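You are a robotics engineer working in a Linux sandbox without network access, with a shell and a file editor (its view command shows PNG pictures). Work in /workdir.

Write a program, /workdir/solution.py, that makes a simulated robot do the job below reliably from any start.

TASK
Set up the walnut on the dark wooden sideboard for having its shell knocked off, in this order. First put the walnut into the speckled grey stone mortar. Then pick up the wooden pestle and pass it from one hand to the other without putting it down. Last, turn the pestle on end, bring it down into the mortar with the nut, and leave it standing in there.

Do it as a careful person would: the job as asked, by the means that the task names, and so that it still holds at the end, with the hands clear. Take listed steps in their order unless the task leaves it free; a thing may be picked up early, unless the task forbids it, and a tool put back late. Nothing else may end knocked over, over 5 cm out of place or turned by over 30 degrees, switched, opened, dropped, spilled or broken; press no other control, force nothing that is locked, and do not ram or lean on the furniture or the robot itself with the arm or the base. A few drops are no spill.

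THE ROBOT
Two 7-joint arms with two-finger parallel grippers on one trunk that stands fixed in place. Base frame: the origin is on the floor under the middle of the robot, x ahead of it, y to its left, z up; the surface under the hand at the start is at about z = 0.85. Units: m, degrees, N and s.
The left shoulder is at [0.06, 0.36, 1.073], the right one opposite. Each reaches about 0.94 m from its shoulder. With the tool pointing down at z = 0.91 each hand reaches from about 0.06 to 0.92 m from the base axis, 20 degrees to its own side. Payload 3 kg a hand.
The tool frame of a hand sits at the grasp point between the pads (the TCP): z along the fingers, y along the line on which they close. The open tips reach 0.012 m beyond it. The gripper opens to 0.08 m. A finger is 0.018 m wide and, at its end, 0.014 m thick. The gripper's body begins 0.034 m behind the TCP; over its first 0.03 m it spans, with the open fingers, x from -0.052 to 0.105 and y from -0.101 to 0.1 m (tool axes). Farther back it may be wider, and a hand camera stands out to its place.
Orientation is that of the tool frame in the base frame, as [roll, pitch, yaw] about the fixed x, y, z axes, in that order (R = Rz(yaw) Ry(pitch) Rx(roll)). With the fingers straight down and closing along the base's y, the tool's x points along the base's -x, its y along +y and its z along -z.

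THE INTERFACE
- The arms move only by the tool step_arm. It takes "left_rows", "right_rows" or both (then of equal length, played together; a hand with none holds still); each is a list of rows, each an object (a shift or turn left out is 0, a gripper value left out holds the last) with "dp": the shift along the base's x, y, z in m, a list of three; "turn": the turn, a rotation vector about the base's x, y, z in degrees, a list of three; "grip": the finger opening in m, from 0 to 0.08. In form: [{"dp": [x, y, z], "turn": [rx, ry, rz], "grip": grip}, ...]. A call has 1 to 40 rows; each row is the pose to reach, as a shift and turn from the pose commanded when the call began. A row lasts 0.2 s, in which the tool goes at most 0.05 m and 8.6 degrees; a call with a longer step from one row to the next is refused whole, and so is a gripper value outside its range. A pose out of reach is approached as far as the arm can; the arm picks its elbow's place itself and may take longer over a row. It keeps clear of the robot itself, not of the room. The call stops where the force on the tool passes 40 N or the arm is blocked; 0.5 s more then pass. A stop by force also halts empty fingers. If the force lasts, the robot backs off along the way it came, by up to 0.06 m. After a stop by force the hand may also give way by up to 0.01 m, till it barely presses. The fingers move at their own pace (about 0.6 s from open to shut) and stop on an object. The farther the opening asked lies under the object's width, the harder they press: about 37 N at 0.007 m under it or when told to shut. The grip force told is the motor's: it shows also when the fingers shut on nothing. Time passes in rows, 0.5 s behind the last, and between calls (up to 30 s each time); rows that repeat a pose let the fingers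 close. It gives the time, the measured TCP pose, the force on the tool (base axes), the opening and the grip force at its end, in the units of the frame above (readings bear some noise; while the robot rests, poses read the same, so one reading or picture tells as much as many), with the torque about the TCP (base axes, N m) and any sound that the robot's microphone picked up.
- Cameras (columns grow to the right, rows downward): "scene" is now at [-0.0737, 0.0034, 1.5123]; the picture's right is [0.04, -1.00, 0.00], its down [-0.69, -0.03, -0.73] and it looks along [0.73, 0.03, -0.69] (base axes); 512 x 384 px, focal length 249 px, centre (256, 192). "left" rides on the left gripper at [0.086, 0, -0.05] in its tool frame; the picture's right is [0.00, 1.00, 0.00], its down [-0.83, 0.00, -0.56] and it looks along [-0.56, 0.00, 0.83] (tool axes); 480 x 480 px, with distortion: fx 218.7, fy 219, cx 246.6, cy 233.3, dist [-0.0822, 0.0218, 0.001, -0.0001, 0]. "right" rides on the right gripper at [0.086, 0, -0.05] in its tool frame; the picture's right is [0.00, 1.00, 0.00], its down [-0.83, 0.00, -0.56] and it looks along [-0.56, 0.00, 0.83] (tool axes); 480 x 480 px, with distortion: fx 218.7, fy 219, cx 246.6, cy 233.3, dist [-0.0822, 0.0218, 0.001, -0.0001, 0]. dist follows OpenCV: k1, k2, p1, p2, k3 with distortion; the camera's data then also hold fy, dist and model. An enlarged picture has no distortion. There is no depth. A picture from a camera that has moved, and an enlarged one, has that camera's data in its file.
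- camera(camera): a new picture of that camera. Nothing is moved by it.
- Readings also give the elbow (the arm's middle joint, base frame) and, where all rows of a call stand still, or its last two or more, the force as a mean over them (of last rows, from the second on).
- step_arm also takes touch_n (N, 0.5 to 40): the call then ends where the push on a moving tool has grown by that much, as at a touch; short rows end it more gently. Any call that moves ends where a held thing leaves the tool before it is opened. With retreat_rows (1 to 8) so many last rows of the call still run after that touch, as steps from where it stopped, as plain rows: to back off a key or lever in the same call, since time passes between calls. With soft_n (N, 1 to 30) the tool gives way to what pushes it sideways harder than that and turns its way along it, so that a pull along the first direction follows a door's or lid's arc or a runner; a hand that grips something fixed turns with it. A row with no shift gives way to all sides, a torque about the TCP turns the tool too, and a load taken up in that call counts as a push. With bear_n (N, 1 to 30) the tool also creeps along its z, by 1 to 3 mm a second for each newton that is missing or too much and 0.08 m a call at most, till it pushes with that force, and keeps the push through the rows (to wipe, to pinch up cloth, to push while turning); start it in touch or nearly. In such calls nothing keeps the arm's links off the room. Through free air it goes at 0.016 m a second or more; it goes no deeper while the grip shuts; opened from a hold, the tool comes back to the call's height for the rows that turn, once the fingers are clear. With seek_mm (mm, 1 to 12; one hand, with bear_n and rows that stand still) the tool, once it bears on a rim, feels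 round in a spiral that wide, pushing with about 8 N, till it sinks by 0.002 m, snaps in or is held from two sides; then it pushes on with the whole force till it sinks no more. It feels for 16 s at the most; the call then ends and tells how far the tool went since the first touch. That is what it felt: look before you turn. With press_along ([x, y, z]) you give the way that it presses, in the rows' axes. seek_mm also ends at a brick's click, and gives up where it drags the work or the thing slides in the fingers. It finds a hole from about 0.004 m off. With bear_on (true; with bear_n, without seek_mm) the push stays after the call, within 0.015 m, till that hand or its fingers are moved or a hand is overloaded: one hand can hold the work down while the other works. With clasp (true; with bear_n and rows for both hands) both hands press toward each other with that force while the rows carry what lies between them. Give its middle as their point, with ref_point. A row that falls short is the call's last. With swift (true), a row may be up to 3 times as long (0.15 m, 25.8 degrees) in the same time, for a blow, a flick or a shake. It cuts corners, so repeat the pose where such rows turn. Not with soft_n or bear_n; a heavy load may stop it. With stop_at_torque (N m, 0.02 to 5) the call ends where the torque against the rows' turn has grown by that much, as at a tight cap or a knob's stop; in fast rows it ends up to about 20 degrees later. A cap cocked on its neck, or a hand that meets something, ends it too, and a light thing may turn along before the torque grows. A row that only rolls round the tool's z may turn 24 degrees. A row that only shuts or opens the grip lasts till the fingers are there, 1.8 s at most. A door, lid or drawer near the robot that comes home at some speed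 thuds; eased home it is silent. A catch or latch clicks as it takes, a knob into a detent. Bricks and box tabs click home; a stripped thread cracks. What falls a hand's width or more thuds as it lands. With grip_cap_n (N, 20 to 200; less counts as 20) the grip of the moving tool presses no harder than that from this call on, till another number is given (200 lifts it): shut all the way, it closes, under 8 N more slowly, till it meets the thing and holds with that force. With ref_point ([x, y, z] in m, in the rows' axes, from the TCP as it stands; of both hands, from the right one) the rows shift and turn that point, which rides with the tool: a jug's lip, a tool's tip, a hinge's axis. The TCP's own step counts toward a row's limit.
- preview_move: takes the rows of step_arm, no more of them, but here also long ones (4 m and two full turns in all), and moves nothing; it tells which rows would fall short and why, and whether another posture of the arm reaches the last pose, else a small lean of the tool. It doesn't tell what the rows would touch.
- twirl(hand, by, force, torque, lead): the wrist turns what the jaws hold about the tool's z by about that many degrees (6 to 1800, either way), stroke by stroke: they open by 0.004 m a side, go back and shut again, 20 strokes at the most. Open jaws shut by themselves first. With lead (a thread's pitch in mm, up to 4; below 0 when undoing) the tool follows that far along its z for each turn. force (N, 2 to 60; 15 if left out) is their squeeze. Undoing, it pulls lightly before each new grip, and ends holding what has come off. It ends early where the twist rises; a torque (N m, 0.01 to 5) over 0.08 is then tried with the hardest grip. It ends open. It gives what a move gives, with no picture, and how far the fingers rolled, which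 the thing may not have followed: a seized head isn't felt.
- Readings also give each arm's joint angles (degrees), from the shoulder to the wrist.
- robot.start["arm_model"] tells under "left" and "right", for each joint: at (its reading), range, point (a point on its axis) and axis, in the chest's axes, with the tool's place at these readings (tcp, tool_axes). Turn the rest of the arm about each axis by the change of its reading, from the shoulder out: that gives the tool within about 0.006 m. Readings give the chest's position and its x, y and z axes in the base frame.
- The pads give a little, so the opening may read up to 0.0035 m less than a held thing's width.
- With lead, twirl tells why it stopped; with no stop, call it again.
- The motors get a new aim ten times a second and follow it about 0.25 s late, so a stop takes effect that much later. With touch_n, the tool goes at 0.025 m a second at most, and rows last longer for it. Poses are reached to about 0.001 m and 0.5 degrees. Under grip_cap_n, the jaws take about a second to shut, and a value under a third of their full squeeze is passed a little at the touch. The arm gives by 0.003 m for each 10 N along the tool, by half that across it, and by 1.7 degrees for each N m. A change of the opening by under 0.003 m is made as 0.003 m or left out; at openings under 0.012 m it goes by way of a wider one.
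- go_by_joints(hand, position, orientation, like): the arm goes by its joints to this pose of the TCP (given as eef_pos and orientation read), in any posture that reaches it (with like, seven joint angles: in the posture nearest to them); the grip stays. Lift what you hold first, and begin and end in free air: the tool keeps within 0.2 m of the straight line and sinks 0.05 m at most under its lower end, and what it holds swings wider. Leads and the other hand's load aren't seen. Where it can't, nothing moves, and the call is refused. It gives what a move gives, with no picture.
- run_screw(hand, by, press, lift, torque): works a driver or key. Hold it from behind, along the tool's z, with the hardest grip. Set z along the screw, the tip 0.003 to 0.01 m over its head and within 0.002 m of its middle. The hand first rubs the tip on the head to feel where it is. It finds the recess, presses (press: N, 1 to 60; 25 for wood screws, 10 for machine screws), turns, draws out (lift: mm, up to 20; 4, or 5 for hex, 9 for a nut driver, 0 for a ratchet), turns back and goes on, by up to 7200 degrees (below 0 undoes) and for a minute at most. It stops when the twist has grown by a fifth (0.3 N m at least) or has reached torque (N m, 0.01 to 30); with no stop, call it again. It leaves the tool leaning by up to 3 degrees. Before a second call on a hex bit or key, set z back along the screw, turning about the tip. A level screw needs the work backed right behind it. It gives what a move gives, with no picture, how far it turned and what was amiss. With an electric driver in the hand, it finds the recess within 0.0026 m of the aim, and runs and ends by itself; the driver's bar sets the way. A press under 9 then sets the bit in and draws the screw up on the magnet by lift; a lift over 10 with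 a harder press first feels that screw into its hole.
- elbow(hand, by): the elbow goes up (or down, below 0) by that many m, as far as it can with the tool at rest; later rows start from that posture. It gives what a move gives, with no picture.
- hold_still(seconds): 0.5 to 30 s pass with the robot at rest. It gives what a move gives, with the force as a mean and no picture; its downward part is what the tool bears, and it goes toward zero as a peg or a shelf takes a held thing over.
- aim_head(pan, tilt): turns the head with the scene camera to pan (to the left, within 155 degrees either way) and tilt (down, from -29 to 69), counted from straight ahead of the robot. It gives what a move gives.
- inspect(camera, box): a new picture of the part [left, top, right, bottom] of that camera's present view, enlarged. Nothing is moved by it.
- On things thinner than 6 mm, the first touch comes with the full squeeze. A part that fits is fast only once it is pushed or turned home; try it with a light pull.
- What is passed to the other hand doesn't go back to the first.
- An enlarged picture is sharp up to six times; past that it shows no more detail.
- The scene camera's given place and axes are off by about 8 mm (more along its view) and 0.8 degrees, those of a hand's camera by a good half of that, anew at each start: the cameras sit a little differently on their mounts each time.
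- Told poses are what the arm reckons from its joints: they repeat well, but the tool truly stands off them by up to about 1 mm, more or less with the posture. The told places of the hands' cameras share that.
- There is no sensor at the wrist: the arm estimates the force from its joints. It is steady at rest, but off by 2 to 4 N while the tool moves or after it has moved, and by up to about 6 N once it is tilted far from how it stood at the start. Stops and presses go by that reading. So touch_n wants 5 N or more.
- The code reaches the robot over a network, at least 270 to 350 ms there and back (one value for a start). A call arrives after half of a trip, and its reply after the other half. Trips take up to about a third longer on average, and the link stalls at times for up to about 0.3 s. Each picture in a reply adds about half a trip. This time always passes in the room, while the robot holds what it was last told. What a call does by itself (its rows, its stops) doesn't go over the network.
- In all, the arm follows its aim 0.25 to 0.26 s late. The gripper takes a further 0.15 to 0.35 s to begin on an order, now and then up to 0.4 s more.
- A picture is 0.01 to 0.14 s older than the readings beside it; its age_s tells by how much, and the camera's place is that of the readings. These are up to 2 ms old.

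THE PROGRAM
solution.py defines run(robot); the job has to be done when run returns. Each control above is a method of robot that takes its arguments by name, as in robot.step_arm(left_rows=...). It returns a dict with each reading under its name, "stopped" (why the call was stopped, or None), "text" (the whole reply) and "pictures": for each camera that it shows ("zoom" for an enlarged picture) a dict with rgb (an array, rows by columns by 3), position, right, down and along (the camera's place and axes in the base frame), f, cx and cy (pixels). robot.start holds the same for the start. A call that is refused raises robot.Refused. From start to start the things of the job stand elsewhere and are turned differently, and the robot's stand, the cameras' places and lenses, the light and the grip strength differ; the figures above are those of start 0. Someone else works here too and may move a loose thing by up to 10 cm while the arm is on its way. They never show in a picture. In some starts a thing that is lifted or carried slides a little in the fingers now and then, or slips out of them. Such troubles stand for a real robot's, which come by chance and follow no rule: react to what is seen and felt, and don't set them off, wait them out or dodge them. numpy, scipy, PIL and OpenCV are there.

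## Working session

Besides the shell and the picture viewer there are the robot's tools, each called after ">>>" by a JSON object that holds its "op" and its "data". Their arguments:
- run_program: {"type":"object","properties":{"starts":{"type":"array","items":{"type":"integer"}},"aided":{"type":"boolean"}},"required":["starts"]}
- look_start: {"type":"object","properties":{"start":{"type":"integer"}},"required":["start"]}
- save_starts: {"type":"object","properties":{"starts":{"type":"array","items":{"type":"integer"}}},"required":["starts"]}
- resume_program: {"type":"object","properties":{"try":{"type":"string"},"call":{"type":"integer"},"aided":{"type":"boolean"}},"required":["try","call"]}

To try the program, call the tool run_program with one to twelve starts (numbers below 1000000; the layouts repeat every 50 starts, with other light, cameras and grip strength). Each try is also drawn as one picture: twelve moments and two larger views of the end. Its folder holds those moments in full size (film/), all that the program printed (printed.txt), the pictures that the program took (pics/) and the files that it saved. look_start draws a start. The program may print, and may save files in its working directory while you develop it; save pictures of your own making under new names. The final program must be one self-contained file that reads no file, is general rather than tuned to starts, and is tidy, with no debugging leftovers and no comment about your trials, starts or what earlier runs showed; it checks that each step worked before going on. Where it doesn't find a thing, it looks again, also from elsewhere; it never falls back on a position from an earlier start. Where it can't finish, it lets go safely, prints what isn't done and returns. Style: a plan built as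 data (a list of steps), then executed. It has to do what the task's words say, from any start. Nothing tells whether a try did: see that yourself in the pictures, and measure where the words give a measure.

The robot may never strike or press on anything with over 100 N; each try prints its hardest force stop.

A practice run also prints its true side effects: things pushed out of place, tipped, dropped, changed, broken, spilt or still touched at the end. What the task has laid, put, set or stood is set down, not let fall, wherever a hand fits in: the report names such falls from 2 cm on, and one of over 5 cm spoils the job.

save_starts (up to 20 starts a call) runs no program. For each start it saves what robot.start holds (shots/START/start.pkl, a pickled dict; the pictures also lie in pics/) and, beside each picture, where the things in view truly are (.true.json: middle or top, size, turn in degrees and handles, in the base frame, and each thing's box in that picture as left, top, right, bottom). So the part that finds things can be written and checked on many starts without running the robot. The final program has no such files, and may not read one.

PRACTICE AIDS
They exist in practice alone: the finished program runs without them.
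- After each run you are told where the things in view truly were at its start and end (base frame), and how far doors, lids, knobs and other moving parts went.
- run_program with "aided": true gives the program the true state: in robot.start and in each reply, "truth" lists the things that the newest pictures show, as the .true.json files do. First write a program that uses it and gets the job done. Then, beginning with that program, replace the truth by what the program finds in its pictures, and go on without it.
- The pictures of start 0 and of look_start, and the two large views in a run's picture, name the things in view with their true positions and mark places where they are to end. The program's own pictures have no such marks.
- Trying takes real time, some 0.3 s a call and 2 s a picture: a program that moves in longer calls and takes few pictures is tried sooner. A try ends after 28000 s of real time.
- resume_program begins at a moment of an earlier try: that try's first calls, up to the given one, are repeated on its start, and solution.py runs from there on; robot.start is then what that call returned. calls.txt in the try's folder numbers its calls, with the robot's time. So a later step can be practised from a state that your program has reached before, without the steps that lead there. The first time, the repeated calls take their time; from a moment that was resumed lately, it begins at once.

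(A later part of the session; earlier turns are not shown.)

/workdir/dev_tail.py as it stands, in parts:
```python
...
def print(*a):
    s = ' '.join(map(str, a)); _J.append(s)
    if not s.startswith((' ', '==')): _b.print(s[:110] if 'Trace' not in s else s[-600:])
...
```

>>> {"op": "run_program", "data": {"starts": [70,72,74,85,87,92,93,94,95,96]}}

```text
start 70: the program ran to its end; ended at 165 s after 65 calls; force stops 0; side effects: none; picture: runs/033_start70/film.png
truly, at the start (base frame, m): walnut middle [0.644, 0.078, 0.865], turned -124.0 degrees; mortar middle [0.619, 0.209, 0.895], turned -160.0 degrees; boxwood pestle middle [0.469, 0.241, 0.866], turned -95.0 degrees; tone arm middle [0.581, 0.443, 0.969], turned to 0.0 degrees (shut 0.0, open 48.0); record player knob middle [0.397, 0.458, 0.896], turned to 0.0 degrees (shut 0.0, open 90.0); felt polishing block middle [0.424, -0.088, 0.872], turned -92.0 degrees; beeswax tin middle [0.439, 0.031, 0.865], turned -92.0 degrees; record platter middle [0.584, 0.646, 0.945], turned to -0.0 degrees (shut 0.0, open 360.0); record player middle [0.582, 0.601, 0.904], turned -92.0 degrees
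truly, at the end (base frame, m): walnut middle [0.642, 0.212, 0.889], turned 160.0 degrees; mortar middle [0.62, 0.21, 0.895], turned -159.0 degrees; boxwood pestle middle [0.606, 0.208, 0.948], turned 39.0 degrees; tone arm middle [0.581, 0.443, 0.969], turned to 0.0 degrees (shut 0.0, open 48.0); record player knob middle [0.397, 0.458, 0.896], turned to 0.0 degrees (shut 0.0, open 90.0); record platter middle [0.584, 0.646, 0.945], turned to -0.0 degrees (shut 0.0, open 360.0); record player middle [0.582, 0.601, 0.904], turned -92.0 degrees
truly, parts that move: tone arm turns from 0 (shut) to 48 (open) degrees: 0 at the start, 0 to 0 on the way, 0 at the end; record player knob turns from 0 (shut) to 90 (open) degrees: 0 at the start, 0 to 0 on the way, 0 at the end; record platter turns from 0 (shut) to 360 (open) degrees: -0 at the start, -0 to -0 on the way, -0 at the end; right sideboard drawer slides from 0 (shut) to 316 (open) mm: 0 at the start, 0 to 0 on the way, 0 at the end; middle sideboard drawer slides from 0 (shut) to 316 (open) mm: 0 at the start, 0 to 0 on the way, 0 at the end; left sideboard drawer slides from 0 (shut) to 316 (open) mm: -0 at the start, -0 to -0 on the way, -0 at the end
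Done: the walnut is in the mortar, and the pestle has changed hands and stands in it.

start 72: the program ran to its end; ended at 173 s after 71 calls; force stops 0; side effects: none; picture: runs/033_start72/film.png
truly, at the start (base frame, m): walnut middle [0.639, -0.107, 0.865], turned -97.0 degrees; mortar middle [0.545, 0.07, 0.895], turned -150.0 degrees; boxwood pestle middle [0.755, -0.008, 0.866], turned -95.0 degrees; mortar top [0.545, 0.07, 0.874], turned -150.0 degrees; tone arm middle [0.535, 0.404, 0.969], turned to 0.0 degrees (shut 0.0, open 48.0); felt polishing block middle [0.528, -0.228, 0.872], turned -92.0 degrees; beeswax tin middle [0.543, -0.109, 0.865], turned -92.0 degrees; record player plug middle [0.817, 0.291, 0.97], turned -92.0 degrees; record player knob middle [0.351, 0.419, 0.896], turned to 0.0 degrees (shut 0.0, open 90.0)
truly, at the end (base frame, m): walnut middle [0.567, 0.07, 0.889], turned -103.0 degrees; mortar middle [0.546, 0.07, 0.895], turned -148.0 degrees; boxwood pestle middle [0.532, 0.075, 0.948], turned 45.0 degrees; tone arm middle [0.535, 0.404, 0.969], turned to 0.0 degrees (shut 0.0, open 48.0); record platter middle [0.537, 0.607, 0.945], turned to -0.0 degrees (shut 0.0, open 360.0); record player knob middle [0.351, 0.419, 0.896], turned to 0.0 degrees (shut 0.0, open 90.0); record player middle [0.536, 0.562, 0.904], turned -92.0 degrees; felt polishing block middle [0.528, -0.228, 0.872], turned -92.0 degrees
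truly, parts that move: tone arm turns from 0 (shut) to 48 (open) degrees: 0 at the start, 0 to 0 on the way, 0 at the end; record player knob turns from 0 (shut) to 90 (open) degrees: 0 at the start, 0 to 0 on the way, 0 at the end; record platter turns from 0 (shut) to 360 (open) degrees: -0 at the start, -0 to -0 on the way, -0 at the end; right sideboard drawer slides from 0 (shut) to 316 (open) mm: 0 at the start, 0 to 0 on the way, 0 at the end; middle sideboard drawer slides from 0 (shut) to 316 (open) mm: 0 at the start, 0 to 0 on the way, 0 at the end
Done: the walnut is in the mortar, and the pestle has changed hands and stands in it.

start 74: the program ran to its end; ended at 128 s after 53 calls; force stops 0; side effects: none; picture: runs/033_start74/film.png
truly, at the start (base frame, m): walnut middle [0.634, -0.086, 0.865], turned -138.0 degrees; mortar middle [0.658, 0.102, 0.895], turned 25.0 degrees; boxwood pestle middle [0.435, 0.345, 0.866], turned -175.0 degrees; tone arm middle [0.506, 0.524, 0.969], turned to 0.0 degrees (shut 0.0, open 48.0); felt polishing block middle [0.436, -0.07, 0.872], turned -84.0 degrees; record player plug middle [0.801, 0.454, 0.97], turned -84.0 degrees; record player knob middle [0.322, 0.511, 0.896], turned to 0.0 degrees (shut 0.0, open 90.0); beeswax tin middle [0.433, 0.051, 0.865], turned -84.0 degrees; record player middle [0.483, 0.68, 0.904], turned -84.0 degrees; record player cord middle [0.755, 0.517, 0.87]; record platter middle [0.478, 0.725, 0.945], turned to -0.0 degrees (shut 0.0, open 360.0)
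truly, at the end (base frame, m): walnut middle [0.678, 0.105, 0.889], turned -158.0 degrees; mortar middle [0.659, 0.102, 0.895], turned 24.0 degrees; boxwood pestle middle [0.644, 0.099, 0.948], turned -130.0 degrees; tone arm middle [0.506, 0.524, 0.969], turned to 0.0 degrees (shut 0.0, open 48.0); record player knob middle [0.322, 0.511, 0.896], turned to 0.0 degrees (shut 0.0, open 90.0); record platter middle [0.478, 0.725, 0.945], turned to -0.0 degrees (shut 0.0, open 360.0); record player middle [0.483, 0.68, 0.904], turned -84.0 degrees; record player plug middle [0.801, 0.454, 0.97], turned -84.0 degrees; record player cord middle [0.755, 0.517, 0.87]
truly, parts that move: tone arm turns from 0 (shut) to 48 (open) degrees: 0 at the start, 0 to 0 on the way, 0 at the end; record player knob turns from 0 (shut) to 90 (open) degrees: 0 at the start, 0 to 0 on the way, 0 at the end; record platter turns from 0 (shut) to 360 (open) degrees: -0 at the start, -0 to -0 on the way, -0 at the end; right sideboard drawer slides from 0 (shut) to 316 (open) mm: 0 at the start, 0 to 0 on the way, 0 at the end; middle sideboard drawer slides from 0 (shut) to 316 (open) mm: 0 at the start, 0 to 0 on the way, 0 at the end; left sideboard drawer slides from 0 (shut) to 316 (open) mm: -0 at the start, -0 to -0 on the way, -0 at the end
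Done: the walnut is in the mortar, and the pestle has changed hands and stands in it.

start 85: the program ran to its end; ended at 181 s after 70 calls; force stops 0; side effects: none; picture: runs/033_start85/film.png
truly, at the start (base frame, m): walnut middle [0.601, -0.31, 0.865], turned 125.0 degrees; mortar middle [0.508, 0.076, 0.895], turned 153.0 degrees; boxwood pestle middle [0.709, -0.071, 0.866], turned 88.0 degrees; mortar top [0.508, 0.076, 0.874], turned 153.0 degrees; tone arm middle [0.545, 0.347, 0.969], turned to 0.0 degrees (shut 0.0, open 48.0); felt polishing block middle [0.477, -0.281, 0.872], turned -94.0 degrees; beeswax tin middle [0.496, -0.162, 0.865], turned -94.0 degrees; record player knob middle [0.362, 0.369, 0.896], turned to 0.0 degrees (shut 0.0, open 90.0); record player plug middle [0.822, 0.224, 0.97], turned -94.0 degrees; record player cord middle [0.789, 0.294, 0.87]; record player middle [0.552, 0.505, 0.904], turned -94.0 degrees; middle sideboard drawer middle [0.519, 0.197, 0.722], slid to 0.0 (shut 0.0, open 0.316)
truly, at the end (base frame, m): walnut middle [0.527, 0.081, 0.889], turned 127.0 degrees; mortar middle [0.509, 0.076, 0.895], turned 154.0 degrees; boxwood pestle middle [0.494, 0.069, 0.948], turned 178.0 degrees; record platter middle [0.555, 0.55, 0.945], turned to -0.0 degrees (shut 0.0, open 360.0); tone arm middle [0.545, 0.347, 0.969], turned to 0.0 degrees (shut 0.0, open 48.0); record player middle [0.552, 0.505, 0.904], turned -94.0 degrees; record player knob middle [0.362, 0.369, 0.896], turned to 0.0 degrees (shut 0.0, open 90.0); felt polishing block middle [0.477, -0.281, 0.872], turned -94.0 degrees; left sideboard drawer middle [0.546, 0.556, 0.722], slid to -0.0 (shut 0.0, open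 0.316)
truly, parts that move: tone arm turns from 0 (shut) to 48 (open) degrees: 0 at the start, 0 to 0 on the way, 0 at the end; record player knob turns from 0 (shut) to 90 (open) degrees: 0 at the start, 0 to 0 on the way, 0 at the end; middle sideboard drawer slides from 0 (shut) to 316 (open) mm: 0 at the start, 0 to 0 on the way, 0 at the end; record platter turns from 0 (shut) to 360 (open) degrees: -0 at the start, -0 to -0 on the way, -0 at the end; left sideboard drawer slides from 0 (shut) to 316 (open) mm: -0 at the start, -0 to -0 on the way, -0 at the end; right sideboard drawer slides from 0 (shut) to 316 (open) mm: 0 at the start, 0 to 0 on the way, 0 at the end
Setback at 'grip the walnut': the walnut is no longer where it was.
Done: the walnut is in the mortar, and the pestle has changed hands and stands in it.

start 87: the program ran to its end; ended at 200 s after 70 calls; force stops 0; side effects: none; picture: runs/033_start87/film.png
truly, at the start (base frame, m): walnut middle [0.707, -0.201, 0.865], turned 80.0 degrees; mortar middle [0.744, 0.045, 0.895], turned -69.0 degrees; boxwood pestle middle [0.501, 0.286, 0.866], turned 35.0 degrees; tone arm middle [0.482, 0.461, 0.969], turned to 0.0 degrees (shut 0.0, open 48.0); felt polishing block middle [0.546, -0.168, 0.872], turned -84.0 degrees; beeswax tin middle [0.544, -0.048, 0.865], turned -84.0 degrees; record player plug middle [0.777, 0.388, 0.97], turned -84.0 degrees; record player knob middle [0.298, 0.449, 0.896], turned to 0.0 degrees (shut 0.0, open 90.0); record player cord middle [0.731, 0.452, 0.87]
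truly, at the end (base frame, m): walnut middle [0.764, 0.048, 0.89], turned 18.0 degrees; mortar middle [0.744, 0.045, 0.895], turned -69.0 degrees; boxwood pestle middle [0.727, 0.042, 0.948], turned 43.0 degrees; mortar top [0.744, 0.045, 0.874], turned -69.0 degrees; tone arm middle [0.482, 0.461, 0.969], turned to 0.0 degrees (shut 0.0, open 48.0); record platter middle [0.456, 0.662, 0.945], turned to -0.0 degrees (shut 0.0, open 360.0); record player middle [0.461, 0.617, 0.904], turned -84.0 degrees; record player knob middle [0.298, 0.449, 0.896], turned to 0.0 degrees (shut 0.0, open 90.0); record player plug middle [0.777, 0.388, 0.97], turned -84.0 degrees; record player cord middle [0.731, 0.452, 0.87]
truly, parts that move: tone arm turns from 0 (shut) to 48 (open) degrees: 0 at the start, 0 to 0 on the way, 0 at the end; record player knob turns from 0 (shut) to 90 (open) degrees: 0 at the start, 0 to 0 on the way, 0 at the end; record platter turns from 0 (shut) to 360 (open) degrees: -0 at the start, -0 to -0 on the way, -0 at the end; right sideboard drawer slides from 0 (shut) to 316 (open) mm: 0 at the start, 0 to 0 on the way, 0 at the end; middle sideboard drawer slides from 0 (shut) to 316 (open) mm: 0 at the start, 0 to 0 on the way, 0 at the end; left sideboard drawer slides from 0 (shut) to 316 (open) mm: -0 at the start, -0 to -0 on the way, -0 at the end
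Setback at 'put the walnut into the mortar': the walnut has left the right hand.
Setback at 'lift the pestle and pass it to the other hand': the way to the pestle's handle is not free.
Done: the walnut is in the mortar, and the pestle has changed hands and stands in it.

start 92: the program ran to its end; ended at 136 s after 53 calls; force stops 0; side effects: none; picture: runs/033_start92/film.png
truly, at the start (base frame, m): walnut middle [0.509, -0.254, 0.865], turned -20.0 degrees; mortar middle [0.527, -0.134, 0.895], turned 74.0 degrees; boxwood pestle middle [0.587, 0.224, 0.866], turned -25.0 degrees; mortar top [0.527, -0.134, 0.874], turned 74.0 degrees; tone arm middle [0.579, 0.384, 0.969], turned to 0.0 degrees (shut 0.0, open 48.0); record player plug middle [0.856, 0.261, 0.97], turned -94.0 degrees; record player cord middle [0.823, 0.331, 0.87]; record player knob middle [0.396, 0.406, 0.896], turned to 0.0 degrees (shut 0.0, open 90.0)
truly, at the end (base frame, m): walnut middle [0.547, -0.133, 0.889], turned -76.0 degrees; mortar middle [0.527, -0.134, 0.895], turned 74.0 degrees; boxwood pestle middle [0.511, -0.136, 0.948], turned -77.0 degrees; record platter middle [0.589, 0.587, 0.945], turned to -0.0 degrees (shut 0.0, open 360.0); tone arm middle [0.579, 0.384, 0.969], turned to 0.0 degrees (shut 0.0, open 48.0); record player knob middle [0.396, 0.406, 0.896], turned to 0.0 degrees (shut 0.0, open 90.0); record player middle [0.586, 0.542, 0.904], turned -94.0 degrees; felt polishing block middle [0.362, -0.233, 0.872], turned -94.0 degrees
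truly, parts that move: tone arm turns from 0 (shut) to 48 (open) degrees: 0 at the start, 0 to 0 on the way, 0 at the end; record player knob turns from 0 (shut) to 90 (open) degrees: 0 at the start, 0 to 0 on the way, 0 at the end; record platter turns from 0 (shut) to 360 (open) degrees: -0 at the start, -0 to -0 on the way, -0 at the end; right sideboard drawer slides from 0 (shut) to 316 (open) mm: 0 at the start, 0 to 0 on the way, 0 at the end; middle sideboard drawer slides from 0 (shut) to 316 (open) mm: 0 at the start, 0 to 0 on the way, 0 at the end; left sideboard drawer slides from 0 (shut) to 316 (open) mm: -0 at the start, -0 to -0 on the way, -0 at the end
Done: the walnut is in the mortar, and the pestle has changed hands and stands in it.

start 93: the program ran to its end; ended at 158 s after 63 calls; force stops 0; side effects: none; picture: runs/033_start93/film.png
truly, at the start (base frame, m): walnut middle [0.675, -0.132, 0.865], turned 29.0 degrees; mortar middle [0.757, 0.106, 0.895], turned -86.0 degrees; boxwood pestle middle [0.563, 0.033, 0.866], turned 5.0 degrees; mortar top [0.757, 0.106, 0.874], turned -86.0 degrees; felt polishing block middle [0.588, -0.179, 0.872], turned -86.0 degrees; tone arm middle [0.544, 0.452, 0.969], turned to 0.0 degrees (shut 0.0, open 48.0); beeswax tin middle [0.589, -0.058, 0.865], turned -86.0 degrees; record player plug middle [0.837, 0.372, 0.97], turned -86.0 degrees
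truly, at the end (base frame, m): walnut middle [0.776, 0.104, 0.889], turned 40.0 degrees; mortar middle [0.758, 0.106, 0.895], turned -86.0 degrees; boxwood pestle middle [0.741, 0.106, 0.948], turned 103.0 degrees; tone arm middle [0.544, 0.452, 0.969], turned to 0.0 degrees (shut 0.0, open 48.0); record platter middle [0.523, 0.654, 0.945], turned to -0.0 degrees (shut 0.0, open 360.0); record player knob middle [0.36, 0.445, 0.896], turned to 0.0 degrees (shut 0.0, open 90.0); record player middle [0.527, 0.609, 0.904], turned -86.0 degrees
truly, parts that move: tone arm turns from 0 (shut) to 48 (open) degrees: 0 at the start, 0 to 0 on the way, 0 at the end; record player knob turns from 0 (shut) to 90 (open) degrees: 0 at the start, 0 to 0 on the way, 0 at the end; right sideboard drawer slides from 0 (shut) to 316 (open) mm: 0 at the start, 0 to 0 on the way, 0 at the end; middle sideboard drawer slides from 0 (shut) to 316 (open) mm: 0 at the start, 0 to 0 on the way, 0 at the end; record platter turns from 0 (shut) to 360 (open) degrees: -0 at the start, -0 to -0 on the way, -0 at the end
Done: the walnut is in the mortar, and the pestle has changed hands and stands in it.

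start 94: the program ran to its end; ended at 163 s after 63 calls; force stops 0; side effects: none; picture: runs/033_start94/film.png
truly, at the start (base frame, m): walnut middle [0.608, -0.275, 0.865], turned -32.0 degrees; mortar middle [0.559, 0.045, 0.895], turned 88.0 degrees; boxwood pestle middle [0.726, -0.082, 0.866], turned -2.0 degrees; mortar top [0.559, 0.045, 0.874], turned 88.0 degrees; tone arm middle [0.577, 0.343, 0.969], turned to 0.0 degrees (shut 0.0, open 48.0); felt polishing block middle [0.532, -0.288, 0.872], turned -95.0 degrees; beeswax tin middle [0.553, -0.17, 0.865], turned -95.0 degrees; record player knob middle [0.394, 0.368, 0.896], turned to 0.0 degrees (shut 0.0, open 90.0); record player plug middle [0.852, 0.214, 0.97], turned -95.0 degrees
truly, at the end (base frame, m): walnut middle [0.577, 0.045, 0.889], turned -23.0 degrees; mortar middle [0.559, 0.045, 0.895], turned 88.0 degrees; boxwood pestle middle [0.543, 0.044, 0.948], turned -88.0 degrees; record platter middle [0.59, 0.545, 0.945], turned to -0.0 degrees (shut 0.0, open 360.0); tone arm middle [0.577, 0.343, 0.969], turned to 0.0 degrees (shut 0.0, open 48.0); record player knob middle [0.394, 0.368, 0.896], turned to 0.0 degrees (shut 0.0, open 90.0); record player middle [0.586, 0.5, 0.904], turned -95.0 degrees; felt polishing block middle [0.532, -0.288, 0.872], turned -95.0 degrees
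truly, parts that move: tone arm turns from 0 (shut) to 48 (open) degrees: 0 at the start, 0 to 0 on the way, 0 at the end; record player knob turns from 0 (shut) to 90 (open) degrees: 0 at the start, 0 to 0 on the way, 0 at the end; record platter turns from 0 (shut) to 360 (open) degrees: -0 at the start, -0 to -0 on the way, -0 at the end; right sideboard drawer slides from 0 (shut) to 316 (open) mm: 0 at the start, 0 to 0 on the way, 0 at the end; middle sideboard drawer slides from 0 (shut) to 316 (open) mm: 0 at the start, 0 to 0 on the way, 0 at the end
Done: the walnut is in the mortar, and the pestle has changed hands and stands in it.

start 95: the program ran to its end; ended at 127 s after 53 calls; force stops 0; side effects: none; picture: runs/033_start95/film.png
truly, at the start (base frame, m): walnut middle [0.674, 0.138, 0.865], turned -86.0 degrees; mortar middle [0.508, 0.337, 0.895], turned 70.0 degrees; boxwood pestle middle [0.508, 0.038, 0.866], turned 178.0 degrees; mortar top [0.508, 0.337, 0.874], turned 70.0 degrees; tone arm middle [0.482, 0.518, 0.969], turned to 0.0 degrees (shut 0.0, open 48.0); record player knob middle [0.297, 0.504, 0.896], turned to 0.0 degrees (shut 0.0, open 90.0); record player plug middle [0.778, 0.449, 0.97], turned -83.0 degrees; beeswax tin middle [0.375, -0.01, 0.865], turned -83.0 degrees; record player middle [0.459, 0.674, 0.904], turned -83.0 degrees; record platter middle [0.453, 0.719, 0.945], turned to -0.0 degrees (shut 0.0, open 360.0); felt polishing block middle [0.379, -0.13, 0.872], turned -83.0 degrees
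truly, at the end (base frame, m): walnut middle [0.525, 0.352, 0.889], turned -30.0 degrees; mortar middle [0.508, 0.339, 0.895], turned 71.0 degrees; boxwood pestle middle [0.496, 0.333, 0.948], turned -78.0 degrees; tone arm middle [0.482, 0.518, 0.969], turned to 0.0 degrees (shut 0.0, open 48.0); record player knob middle [0.297, 0.504, 0.896], turned to 0.0 degrees (shut 0.0, open 90.0); record platter middle [0.453, 0.719, 0.945], turned to -0.0 degrees (shut 0.0, open 360.0); record player middle [0.459, 0.674, 0.904], turned -83.0 degrees; record player plug middle [0.778, 0.449, 0.97], turned -83.0 degrees; record player cord middle [0.731, 0.512, 0.87]
truly, parts that move: tone arm turns from 0 (shut) to 48 (open) degrees: 0 at the start, 0 to 0 on the way, 0 at the end; record player knob turns from 0 (shut) to 90 (open) degrees: 0 at the start, 0 to 0 on the way, 0 at the end; record platter turns from 0 (shut) to 360 (open) degrees: -0 at the start, -0 to -0 on the way, -0 at the end; right sideboard drawer slides from 0 (shut) to 316 (open) mm: 0 at the start, 0 to 0 on the way, 0 at the end; middle sideboard drawer slides from 0 (shut) to 316 (open) mm: 0 at the start, 0 to 0 on the way, 0 at the end; left sideboard drawer slides from 0 (shut) to 316 (open) mm: -0 at the start, -0 to -0 on the way, -0 at the end
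Done: the walnut is in the mortar, and the pestle has changed hands and stands in it.

start 96: the program ran to its end; ended at 186 s after 73 calls; force stops 0; side effects: none; picture: runs/033_start96/film.png
truly, at the start (base frame, m): walnut middle [0.776, -0.23, 0.865], turned 120.0 degrees; mortar middle [0.645, -0.015, 0.895], turned -154.0 degrees; boxwood pestle middle [0.848, 0.01, 0.866], turned 98.0 degrees; mortar top [0.645, -0.015, 0.874], turned -154.0 degrees; tone arm middle [0.634, 0.333, 0.969], turned to 0.0 degrees (shut 0.0, open 48.0); record player plug middle [0.912, 0.211, 0.97], turned -94.0 degrees; record player knob middle [0.45, 0.354, 0.896], turned to 0.0 degrees (shut 0.0, open 90.0); felt polishing block middle [0.522, -0.293, 0.872], turned -94.0 degrees; beeswax tin middle [0.541, -0.174, 0.865], turned -94.0 degrees; record player middle [0.64, 0.491, 0.904], turned -94.0 degrees; record player cord middle [0.878, 0.281, 0.87]; record platter middle [0.643, 0.536, 0.945], turned to -0.0 degrees (shut 0.0, open 360.0); middle sideboard drawer middle [0.609, 0.182, 0.722], slid to 0.0 (shut 0.0, open 0.316)
truly, at the end (base frame, m): walnut middle [0.625, -0.018, 0.889], turned 119.0 degrees; mortar middle [0.606, -0.019, 0.895], turned -152.0 degrees; boxwood pestle middle [0.59, -0.016, 0.948], turned -125.0 degrees; mortar top [0.606, -0.019, 0.874], turned -152.0 degrees; record platter middle [0.643, 0.536, 0.945], turned to -0.0 degrees (shut 0.0, open 360.0); record player knob middle [0.45, 0.354, 0.896], turned to 0.0 degrees (shut 0.0, open 90.0); record player middle [0.64, 0.491, 0.904], turned -94.0 degrees; tone arm middle [0.634, 0.333, 0.969], turned to 0.0 degrees (shut 0.0, open 48.0);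 felt polishing block middle [0.522, -0.293, 0.872], turned -94.0 degrees
truly, parts that move: tone arm turns from 0 (shut) to 48 (open) degrees: 0 at the start, 0 to 0 on the way, 0 at the end; record player knob turns from 0 (shut) to 90 (open) degrees: 0 at the start, 0 to 0 on the way, 0 at the end; record platter turns from 0 (shut) to 360 (open) degrees: -0 at the start, -0 to -0 on the way, -0 at the end; middle sideboard drawer slides from 0 (shut) to 316 (open) mm: 0 at the start, 0 to 0 on the way, 0 at the end; right sideboard drawer slides from 0 (shut) to 316 (open) mm: 0 at the start, 0 to 0 on the way, 0 at the end; left sideboard drawer slides from 0 (shut) to 316 (open) mm: -0 at the start, -0 to -0 on the way, -0 at the end
Done: the walnut is in the mortar, and the pestle has changed hands and stands in it.
```

```bash
cd /workdir; python3 -c "
import cv2
im=cv2.imread('runs/033_start96/film.png'); print(im.shape); s=1400/im.shape[1]; cv2.imwrite('v/a.jpg',cv2.resize(im,None,fx=s,fy=s,interpolation=cv2.INTER_AREA))"
```

```text
(1000, 1280, 3)
```

View /workdir/v/a.jpg

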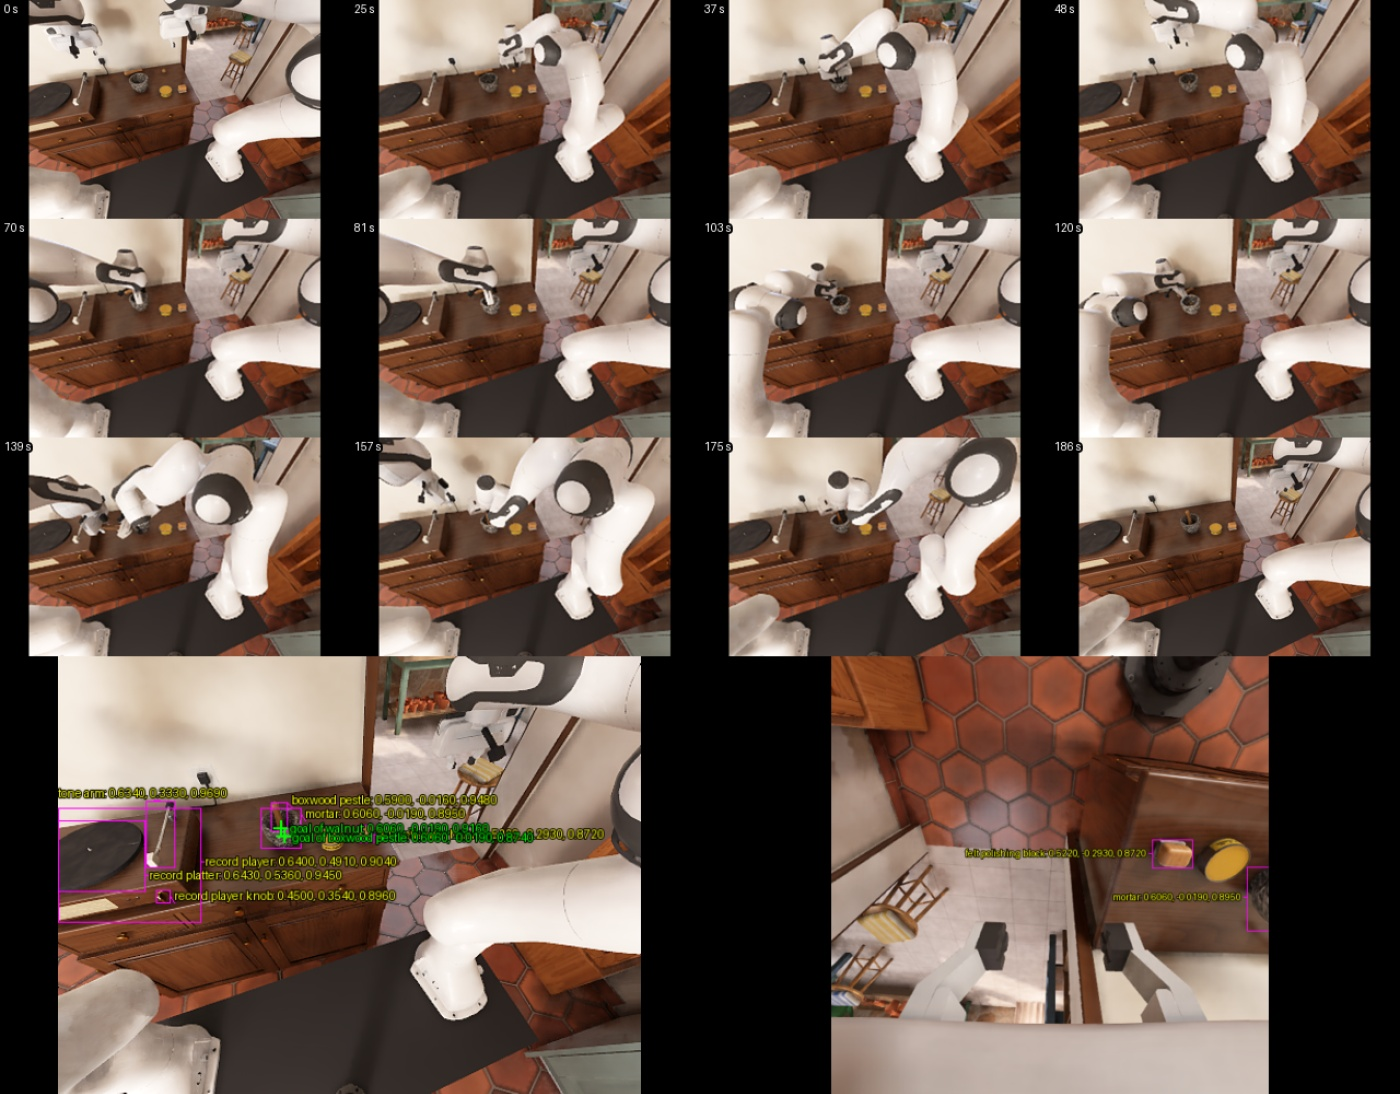

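>>> {"op": "run_program", "data": {"starts": [100,101,103,104,105,106,107,108,109,110]}}

```text
start 100: the program ran to its end; ended at 151 s after 60 calls; force stops 0; side effects: none; picture: runs/034_start100/film.png
truly, at the start (base frame, m): walnut middle [0.741, -0.219, 0.865], turned 8.0 degrees; mortar middle [0.718, -0.034, 0.895], turned -5.0 degrees; boxwood pestle middle [0.463, 0.218, 0.866], turned 52.0 degrees; tone arm middle [0.557, 0.464, 0.969], turned to 0.0 degrees (shut 0.0, open 48.0); felt polishing block middle [0.458, -0.127, 0.872], turned -86.0 degrees; record player knob middle [0.372, 0.46, 0.896], turned to 0.0 degrees (shut 0.0, open 90.0); beeswax tin middle [0.461, -0.006, 0.865], turned -86.0 degrees; record player plug middle [0.849, 0.379, 0.97], turned -86.0 degrees; middle sideboard drawer middle [0.552, 0.311, 0.722], slid to 0.0 (shut 0.0, open 0.316)
truly, at the end (base frame, m): walnut middle [0.738, -0.035, 0.889], turned -113.0 degrees; mortar middle [0.718, -0.035, 0.895], turned -5.0 degrees; boxwood pestle middle [0.704, -0.038, 0.948], turned -124.0 degrees; mortar top [0.718, -0.035, 0.874], turned -5.0 degrees; tone arm middle [0.557, 0.464, 0.969], turned to 0.0 degrees (shut 0.0, open 48.0); record player knob middle [0.372, 0.46, 0.896], turned to 0.0 degrees (shut 0.0, open 90.0); record platter middle [0.539, 0.666, 0.945], turned to -0.0 degrees (shut 0.0, open 360.0); record player middle [0.542, 0.621, 0.904], turned -86.0 degrees
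truly, parts that move: tone arm turns from 0 (shut) to 48 (open) degrees: 0 at the start, 0 to 0 on the way, 0 at the end; record player knob turns from 0 (shut) to 90 (open) degrees: 0 at the start, 0 to 0 on the way, 0 at the end; middle sideboard drawer slides from 0 (shut) to 316 (open) mm: 0 at the start, 0 to 0 on the way, 0 at the end; record platter turns from 0 (shut) to 360 (open) degrees: -0 at the start, -0 to -0 on the way, -0 at the end; right sideboard drawer slides from 0 (shut) to 316 (open) mm: 0 at the start, 0 to 0 on the way, 0 at the end; left sideboard drawer slides from 0 (shut) to 316 (open) mm: -0 at the start, -0 to -0 on the way, -0 at the end
Setback at 'grip the walnut': the walnut is 7 cm from where it was.
Done: the walnut is in the mortar, and the pestle has changed hands and stands in it.

start 101: the program ran to its end; ended at 123 s after 53 calls; force stops 0; side effects: none; picture: runs/034_start101/film.png
truly, at the start (base frame, m): walnut middle [0.763, -0.094, 0.865], turned -23.0 degrees; mortar middle [0.626, -0.128, 0.895], turned -90.0 degrees; boxwood pestle middle [0.402, 0.175, 0.866], turned -126.0 degrees; mortar top [0.626, -0.128, 0.874], turned -90.0 degrees; tone arm middle [0.533, 0.426, 0.969], turned to 0.0 degrees (shut 0.0, open 48.0); record player plug middle [0.823, 0.336, 0.97], turned -88.0 degrees; record player knob middle [0.348, 0.426, 0.896], turned to 0.0 degrees (shut 0.0, open 90.0); felt polishing block middle [0.376, -0.213, 0.872], turned -88.0 degrees; beeswax tin middle [0.381, -0.093, 0.865], turned -88.0 degrees; record player cord middle [0.781, 0.402, 0.87]
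truly, at the end (base frame, m): walnut middle [0.644, -0.134, 0.889], turned 8.0 degrees; mortar middle [0.626, -0.128, 0.895], turned -90.0 degrees; boxwood pestle middle [0.61, -0.124, 0.948], turned 46.0 degrees; tone arm middle [0.533, 0.426, 0.969], turned to 0.0 degrees (shut 0.0, open 48.0); record platter middle [0.519, 0.629, 0.945], turned to -0.0 degrees (shut 0.0, open 360.0); record player knob middle [0.348, 0.426, 0.896], turned to 0.0 degrees (shut 0.0, open 90.0); record player middle [0.521, 0.584, 0.904], turned -88.0 degrees; felt polishing block middle [0.376, -0.213, 0.872], turned -88.0 degrees
truly, parts that move: tone arm turns from 0 (shut) to 48 (open) degrees: 0 at the start, 0 to 0 on the way, 0 at the end; record player knob turns from 0 (shut) to 90 (open) degrees: 0 at the start, 0 to 0 on the way, 0 at the end; record platter turns from 0 (shut) to 360 (open) degrees: -0 at the start, -0 to -0 on the way, -0 at the end; right sideboard drawer slides from 0 (shut) to 316 (open) mm: 0 at the start, 0 to 0 on the way, 0 at the end; middle sideboard drawer slides from 0 (shut) to 316 (open) mm: 0 at the start, 0 to 0 on the way, 0 at the end
Done: the walnut is in the mortar, and the pestle has changed hands and stands in it.

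start 103: the program ran to its end; ended at 122 s after 52 calls; force stops 0; side effects: none; picture: runs/034_start103/film.png
truly, at the start (base frame, m): walnut middle [0.749, -0.065, 0.865], turned 51.0 degrees; mortar middle [0.722, 0.145, 0.895], turned -124.0 degrees; boxwood pestle middle [0.516, 0.259, 0.866], turned 75.0 degrees; mortar top [0.722, 0.145, 0.874], turned -124.0 degrees; tone arm middle [0.553, 0.483, 0.969], turned to 0.0 degrees (shut 0.0, open 48.0); record player knob middle [0.368, 0.477, 0.896], turned to 0.0 degrees (shut 0.0, open 90.0); felt polishing block middle [0.511, -0.154, 0.872], turned -86.0 degrees; record player plug middle [0.845, 0.402, 0.97], turned -86.0 degrees; beeswax tin middle [0.512, -0.034, 0.865], turned -86.0 degrees; record platter middle [0.532, 0.685, 0.945], turned to -0.0 degrees (shut 0.0, open 360.0); record player middle [0.536, 0.64, 0.904], turned -86.0 degrees; record player cord middle [0.801, 0.467, 0.87]
truly, at the end (base frame, m): mortar middle [0.722, 0.144, 0.895], turned -124.0 degrees; boxwood pestle middle [0.737, 0.144, 0.948], turned 83.0 degrees; tone arm middle [0.553, 0.483, 0.969], turned to 0.0 degrees (shut 0.0, open 48.0); record player knob middle [0.368, 0.477, 0.896], turned to 0.0 degrees (shut 0.0, open 90.0); record platter middle [0.532, 0.685, 0.945], turned to -0.0 degrees (shut 0.0, open 360.0); record player middle [0.536, 0.64, 0.904], turned -86.0 degrees
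truly, parts that move: tone arm turns from 0 (shut) to 48 (open) degrees: 0 at the start, 0 to 0 on the way, 0 at the end; record player knob turns from 0 (shut) to 90 (open) degrees: 0 at the start, 0 to 0 on the way, 0 at the end; record platter turns from 0 (shut) to 360 (open) degrees: -0 at the start, -0 to -0 on the way, -0 at the end; right sideboard drawer slides from 0 (shut) to 316 (open) mm: 0 at the start, 0 to 0 on the way, 0 at the end; middle sideboard drawer slides from 0 (shut) to 316 (open) mm: 0 at the start, 0 to 0 on the way, 0 at the end; left sideboard drawer slides from 0 (shut) to 316 (open) mm: -0 at the start, -0 to -0 on the way, -0 at the end
Done: the walnut is in the mortar, and the pestle has changed hands and stands in it.

start 104: the program ran to its end; ended at 126 s after 53 calls; force stops 0; side effects: none; picture: runs/034_start104/film.png
truly, at the start (base frame, m): walnut middle [0.765, -0.273, 0.865], turned -122.0 degrees; mortar middle [0.68, -0.02, 0.895], turned -96.0 degrees; boxwood pestle middle [0.415, 0.077, 0.866], turned -3.0 degrees; felt polishing block middle [0.394, -0.201, 0.872], turned -92.0 degrees; beeswax tin middle [0.408, -0.081, 0.865], turned -92.0 degrees; tone arm middle [0.548, 0.382, 0.969], turned to 0.0 degrees (shut 0.0, open 48.0); record player knob middle [0.363, 0.395, 0.896], turned to 0.0 degrees (shut 0.0, open 90.0)
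truly, at the end (base frame, m): walnut middle [0.658, -0.02, 0.89], turned -96.0 degrees; mortar middle [0.68, -0.02, 0.895], turned -96.0 degrees; boxwood pestle middle [0.695, -0.018, 0.948], turned 155.0 degrees; mortar top [0.68, -0.02, 0.874], turned -96.0 degrees; record platter middle [0.549, 0.585, 0.945], turned to -0.0 degrees (shut 0.0, open 360.0); tone arm middle [0.548, 0.382, 0.969], turned to 0.0 degrees (shut 0.0, open 48.0); record player middle [0.547, 0.54, 0.904], turned -92.0 degrees; record player knob middle [0.363, 0.395, 0.896], turned to 0.0 degrees (shut 0.0, open 90.0); felt polishing block middle [0.394, -0.201, 0.872], turned -92.0 degrees
truly, parts that move: tone arm turns from 0 (shut) to 48 (open) degrees: 0 at the start, 0 to 0 on the way, 0 at the end; record player knob turns from 0 (shut) to 90 (open) degrees: 0 at the start, 0 to 0 on the way, 0 at the end; record platter turns from 0 (shut) to 360 (open) degrees: -0 at the start, -0 to -0 on the way, -0 at the end; right sideboard drawer slides from 0 (shut) to 316 (open) mm: 0 at the start, 0 to 0 on the way, 0 at the end; middle sideboard drawer slides from 0 (shut) to 316 (open) mm: 0 at the start, 0 to 0 on the way, 0 at the end; left sideboard drawer slides from 0 (shut) to 316 (open) mm: -0 at the start, -0 to -0 on the way, -0 at the end
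Done: the walnut is in the mortar, and the pestle has changed hands and stands in it.

start 105: the program ran to its end; ended at 132 s after 53 calls; force stops 0; side effects: none; picture: runs/034_start105/film.png
truly, at the start (base frame, m): walnut middle [0.557, -0.189, 0.865], turned -127.0 degrees; mortar middle [0.787, 0.079, 0.895], turned 11.0 degrees; boxwood pestle middle [0.633, 0.033, 0.866], turned -99.0 degrees; tone arm middle [0.563, 0.469, 0.969], turned to 0.0 degrees (shut 0.0, open 48.0); record player plug middle [0.849, 0.366, 0.97], turned -90.0 degrees; record player knob middle [0.379, 0.477, 0.896], turned to 0.0 degrees (shut 0.0, open 90.0); felt polishing block middle [0.379, -0.163, 0.872], turned -90.0 degrees; beeswax tin middle [0.389, -0.043, 0.865], turned -90.0 degrees; record player cord middle [0.81, 0.434, 0.87]; coffee bowl middle [0.746, -0.114, 1.585], turned -90.0 degrees
truly, at the end (base frame, m): walnut middle [0.805, 0.081, 0.889], turned -113.0 degrees; mortar middle [0.787, 0.079, 0.895], turned 11.0 degrees; boxwood pestle middle [0.771, 0.078, 0.948], turned -143.0 degrees; mortar top [0.787, 0.079, 0.874], turned 11.0 degrees; tone arm middle [0.563, 0.469, 0.969], turned to 0.0 degrees (shut 0.0, open 48.0); record player knob middle [0.379, 0.477, 0.896], turned to 0.0 degrees (shut 0.0, open 90.0); record platter middle [0.559, 0.672, 0.945], turned to -0.0 degrees (shut 0.0, open 360.0); record player middle [0.559, 0.627, 0.904], turned -90.0 degrees
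truly, parts that move: tone arm turns from 0 (shut) to 48 (open) degrees: 0 at the start, 0 to 0 on the way, 0 at the end; record player knob turns from 0 (shut) to 90 (open) degrees: 0 at the start, 0 to 0 on the way, 0 at the end; middle sideboard drawer slides from 0 (shut) to 316 (open) mm: 0 at the start, 0 to 0 on the way, 0 at the end; right sideboard drawer slides from 0 (shut) to 316 (open) mm: 0 at the start, 0 to 0 on the way, 0 at the end; record platter turns from 0 (shut) to 360 (open) degrees: -0 at the start, -0 to -0 on the way, -0 at the end
Done: the walnut is in the mortar, and the pestle has changed hands and stands in it.

start 106: the program ran to its end; ended at 124 s after 53 calls; force stops 0; side effects: none; picture: runs/034_start106/film.png
truly, at the start (base frame, m): walnut middle [0.634, -0.226, 0.865], turned -31.0 degrees; mortar middle [0.695, 0.045, 0.895], turned -56.0 degrees; boxwood pestle middle [0.55, 0.256, 0.866], turned -48.0 degrees; tone arm middle [0.624, 0.422, 0.969], turned to 0.0 degrees (shut 0.0, open 48.0); felt polishing block middle [0.445, -0.145, 0.872], turned -94.0 degrees; beeswax tin middle [0.464, -0.027, 0.865], turned -94.0 degrees; record player knob middle [0.44, 0.444, 0.896], turned to 0.0 degrees (shut 0.0, open 90.0)
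truly, at the end (base frame, m): mortar middle [0.695, 0.045, 0.895], turned -56.0 degrees; boxwood pestle middle [0.678, 0.041, 0.948], turned 137.0 degrees; mortar top [0.695, 0.045, 0.874], turned -56.0 degrees; record player knob middle [0.44, 0.444, 0.896], turned to 0.0 degrees (shut 0.0, open 90.0); tone arm middle [0.624, 0.422, 0.969], turned to 0.0 degrees (shut 0.0, open 48.0); record platter middle [0.634, 0.624, 0.945], turned to -0.0 degrees (shut 0.0, open 360.0); record player middle [0.631, 0.58, 0.904], turned -94.0 degrees
truly, parts that move: tone arm turns from 0 (shut) to 48 (open) degrees: 0 at the start, 0 to 0 on the way, 0 at the end; record player knob turns from 0 (shut) to 90 (open) degrees: 0 at the start, 0 to 0 on the way, 0 at the end; record platter turns from 0 (shut) to 360 (open) degrees: -0 at the start, -0 to -0 on the way, -0 at the end; right sideboard drawer slides from 0 (shut) to 316 (open) mm: 0 at the start, 0 to 0 on the way, 0 at the end; middle sideboard drawer slides from 0 (shut) to 316 (open) mm: 0 at the start, 0 to 0 on the way, 0 at the end; left sideboard drawer slides from 0 (shut) to 316 (open) mm: -0 at the start, -0 to -0 on the way, -0 at the end
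Done: the walnut is in the mortar, and the pestle has changed hands and stands in it.

start 107: the program ran to its end; ended at 128 s after 52 calls; force stops 0; side effects: none; picture: runs/034_start107/film.png
truly, at the start (base frame, m): walnut middle [0.615, -0.091, 0.865], turned 156.0 degrees; mortar middle [0.738, 0.11, 0.895], turned 114.0 degrees; boxwood pestle middle [0.591, 0.095, 0.866], turned -108.0 degrees; tone arm middle [0.53, 0.409, 0.969], turned to 0.0 degrees (shut 0.0, open 48.0); felt polishing block middle [0.417, -0.218, 0.872], turned -93.0 degrees; beeswax tin middle [0.433, -0.099, 0.865], turned -93.0 degrees; record player plug middle [0.811, 0.294, 0.97], turned -93.0 degrees; record player knob middle [0.346, 0.426, 0.896], turned to 0.0 degrees (shut 0.0, open 90.0)
truly, at the end (base frame, m): walnut middle [0.756, 0.111, 0.889], turned 123.0 degrees; mortar middle [0.738, 0.11, 0.895], turned 114.0 degrees; boxwood pestle middle [0.722, 0.108, 0.948], turned -39.0 degrees; tone arm middle [0.53, 0.409, 0.969], turned to 0.0 degrees (shut 0.0, open 48.0); record platter middle [0.534, 0.612, 0.945], turned to -0.0 degrees (shut 0.0, open 360.0); record player middle [0.532, 0.567, 0.904], turned -93.0 degrees; record player knob middle [0.346, 0.426, 0.896], turned to 0.0 degrees (shut 0.0, open 90.0); felt polishing block middle [0.417, -0.218, 0.872], turned -93.0 degrees
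truly, parts that move: tone arm turns from 0 (shut) to 48 (open) degrees: 0 at the start, 0 to 0 on the way, 0 at the end; record player knob turns from 0 (shut) to 90 (open) degrees: 0 at the start, 0 to 0 on the way, 0 at the end; right sideboard drawer slides from 0 (shut) to 316 (open) mm: 0 at the start, 0 to 0 on the way, 0 at the end; middle sideboard drawer slides from 0 (shut) to 316 (open) mm: 0 at the start, 0 to 0 on the way, 0 at the end; record platter turns from 0 (shut) to 360 (open) degrees: -0 at the start, -0 to -0 on the way, -0 at the end
Done: the walnut is in the mortar, and the pestle has changed hands and stands in it.

start 108: the program ran to its end; ended at 118 s after 53 calls; force stops 0; side effects: none; picture: runs/034_start108/film.png
truly, at the start (base frame, m): walnut middle [0.741, -0.139, 0.865], turned -117.0 degrees; mortar middle [0.717, 0.021, 0.895], turned -44.0 degrees; boxwood pestle middle [0.389, 0.234, 0.866], turned -123.0 degrees; tone arm middle [0.534, 0.45, 0.969], turned to 0.0 degrees (shut 0.0, open 48.0); felt polishing block middle [0.384, -0.224, 0.872], turned -91.0 degrees; record player plug middle [0.818, 0.342, 0.97], turned -91.0 degrees; beeswax tin middle [0.397, -0.104, 0.865], turned -91.0 degrees; record player knob middle [0.35, 0.462, 0.896], turned to 0.0 degrees (shut 0.0, open 90.0); record player cord middle [0.78, 0.41, 0.87]
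truly, at the end (base frame, m): mortar middle [0.717, 0.021, 0.895], turned -44.0 degrees; boxwood pestle middle [0.7, 0.019, 0.948], turned 153.0 degrees; mortar top [0.717, 0.021, 0.874], turned -44.0 degrees; tone arm middle [0.534, 0.45, 0.969], turned to 0.0 degrees (shut 0.0, open 48.0); record platter middle [0.533, 0.653, 0.945], turned to -0.0 degrees (shut 0.0, open 360.0); record player knob middle [0.35, 0.462, 0.896], turned to 0.0 degrees (shut 0.0, open 90.0); record player middle [0.532, 0.608, 0.904], turned -91.0 degrees; felt polishing block middle [0.384, -0.224, 0.872], turned -91.0 degrees
truly, parts that move: tone arm turns from 0 (shut) to 48 (open) degrees: 0 at the start, 0 to 0 on the way, 0 at the end; record player knob turns from 0 (shut) to 90 (open) degrees: 0 at the start, 0 to 0 on the way, 0 at the end; record platter turns from 0 (shut) to 360 (open) degrees: -0 at the start, -0 to -0 on the way, -0 at the end; right sideboard drawer slides from 0 (shut) to 316 (open) mm: 0 at the start, 0 to 0 on the way, 0 at the end; middle sideboard drawer slides from 0 (shut) to 316 (open) mm: 0 at the start, 0 to 0 on the way, 0 at the end
Done: the walnut is in the mortar, and the pestle has changed hands and stands in it.

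start 109: the program ran to its end; ended at 156 s after 62 calls; force stops 0; side effects: none; picture: runs/034_start109/film.png
truly, at the start (base frame, m): walnut middle [0.665, -0.289, 0.865], turned 112.0 degrees; mortar middle [0.808, 0.128, 0.895], turned 86.0 degrees; boxwood pestle middle [0.653, 0.119, 0.866], turned -149.0 degrees; tone arm middle [0.615, 0.383, 0.969], turned to 0.0 degrees (shut 0.0, open 48.0); record player knob middle [0.432, 0.406, 0.896], turned to 0.0 degrees (shut 0.0, open 90.0); record platter middle [0.626, 0.586, 0.945], turned to -0.0 degrees (shut 0.0, open 360.0); felt polishing block middle [0.385, -0.232, 0.872], turned -95.0 degrees; record player middle [0.623, 0.541, 0.904], turned -95.0 degrees; beeswax tin middle [0.404, -0.114, 0.865], turned -95.0 degrees; record player plug middle [0.892, 0.259, 0.97], turned -95.0 degrees; record player cord middle [0.859, 0.33, 0.87]
truly, at the end (base frame, m): mortar middle [0.808, 0.128, 0.895], turned 86.0 degrees; boxwood pestle middle [0.79, 0.131, 0.948], turned -133.0 degrees; mortar top [0.808, 0.128, 0.874], turned 86.0 degrees; record player knob middle [0.432, 0.406, 0.896], turned to 0.0 degrees (shut 0.0, open 90.0); record platter middle [0.626, 0.586, 0.945], turned to -0.0 degrees (shut 0.0, open 360.0); tone arm middle [0.615, 0.383, 0.969], turned to 0.0 degrees (shut 0.0, open 48.0); record player middle [0.623, 0.541, 0.904], turned -95.0 degrees; felt polishing block middle [0.385, -0.232, 0.872], turned -95.0 degrees
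truly, parts that move: tone arm turns from 0 (shut) to 48 (open) degrees: 0 at the start, 0 to 0 on the way, 0 at the end; record player knob turns from 0 (shut) to 90 (open) degrees: 0 at the start, 0 to 0 on the way, 0 at the end; record platter turns from 0 (shut) to 360 (open) degrees: -0 at the start, -0 to -0 on the way, -0 at the end; right sideboard drawer slides from 0 (shut) to 316 (open) mm: 0 at the start, 0 to 0 on the way, 0 at the end; middle sideboard drawer slides from 0 (shut) to 316 (open) mm: 0 at the start, 0 to 0 on the way, 0 at the end
Setback at 'lift the pestle and pass it to the other hand': the pestle has left the right hand.
Done: the walnut is in the mortar, and the pestle has changed hands and stands in it.

start 110: the program ran to its end; ended at 162 s after 65 calls; force stops 0; side effects: none; picture: runs/034_start110/film.png
truly, at the start (base frame, m): walnut middle [0.563, 0.003, 0.865], turned 159.0 degrees; mortar middle [0.781, 0.061, 0.895], turned -77.0 degrees; boxwood pestle middle [0.453, 0.095, 0.866], turned 71.0 degrees; tone arm middle [0.539, 0.514, 0.969], turned to 0.0 degrees (shut 0.0, open 48.0); felt polishing block middle [0.471, -0.172, 0.872], turned -84.0 degrees; beeswax tin middle [0.469, -0.052, 0.865], turned -84.0 degrees; record player plug middle [0.834, 0.44, 0.97], turned -84.0 degrees; record player knob middle [0.354, 0.503, 0.896], turned to 0.0 degrees (shut 0.0, open 90.0); record player cord middle [0.788, 0.504, 0.87]
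truly, at the end (base frame, m): walnut middle [0.799, 0.059, 0.889], turned 147.0 degrees; mortar middle [0.781, 0.061, 0.895], turned -77.0 degrees; boxwood pestle middle [0.766, 0.065, 0.948], turned 107.0 degrees; mortar top [0.781, 0.061, 0.874], turned -77.0 degrees; tone arm middle [0.539, 0.514, 0.969], turned to 0.0 degrees (shut 0.0, open 48.0); record player knob middle [0.354, 0.503, 0.896], turned to 0.0 degrees (shut 0.0, open 90.0); record platter middle [0.514, 0.715, 0.945], turned to -0.0 degrees (shut 0.0, open 360.0); record player middle [0.518, 0.67, 0.904], turned -84.0 degrees; felt polishing block middle [0.471, -0.172, 0.872], turned -84.0 degrees
truly, parts that move: tone arm turns from 0 (shut) to 48 (open) degrees: 0 at the start, 0 to 0 on the way, 0 at the end; record player knob turns from 0 (shut) to 90 (open) degrees: 0 at the start, 0 to 0 on the way, 0 at the end; right sideboard drawer slides from 0 (shut) to 316 (open) mm: 0 at the start, 0 to 0 on the way, 0 at the end; middle sideboard drawer slides from 0 (shut) to 316 (open) mm: 0 at the start, 0 to 0 on the way, 0 at the end; record platter turns from 0 (shut) to 360 (open) degrees: -0 at the start, -0 to -0 on the way, -0 at the end
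Setback at 'stand the pestle in the mortar': the pestle has left the right hand.
Done: the walnut is in the mortar, and the pestle has changed hands and stands in it.
```

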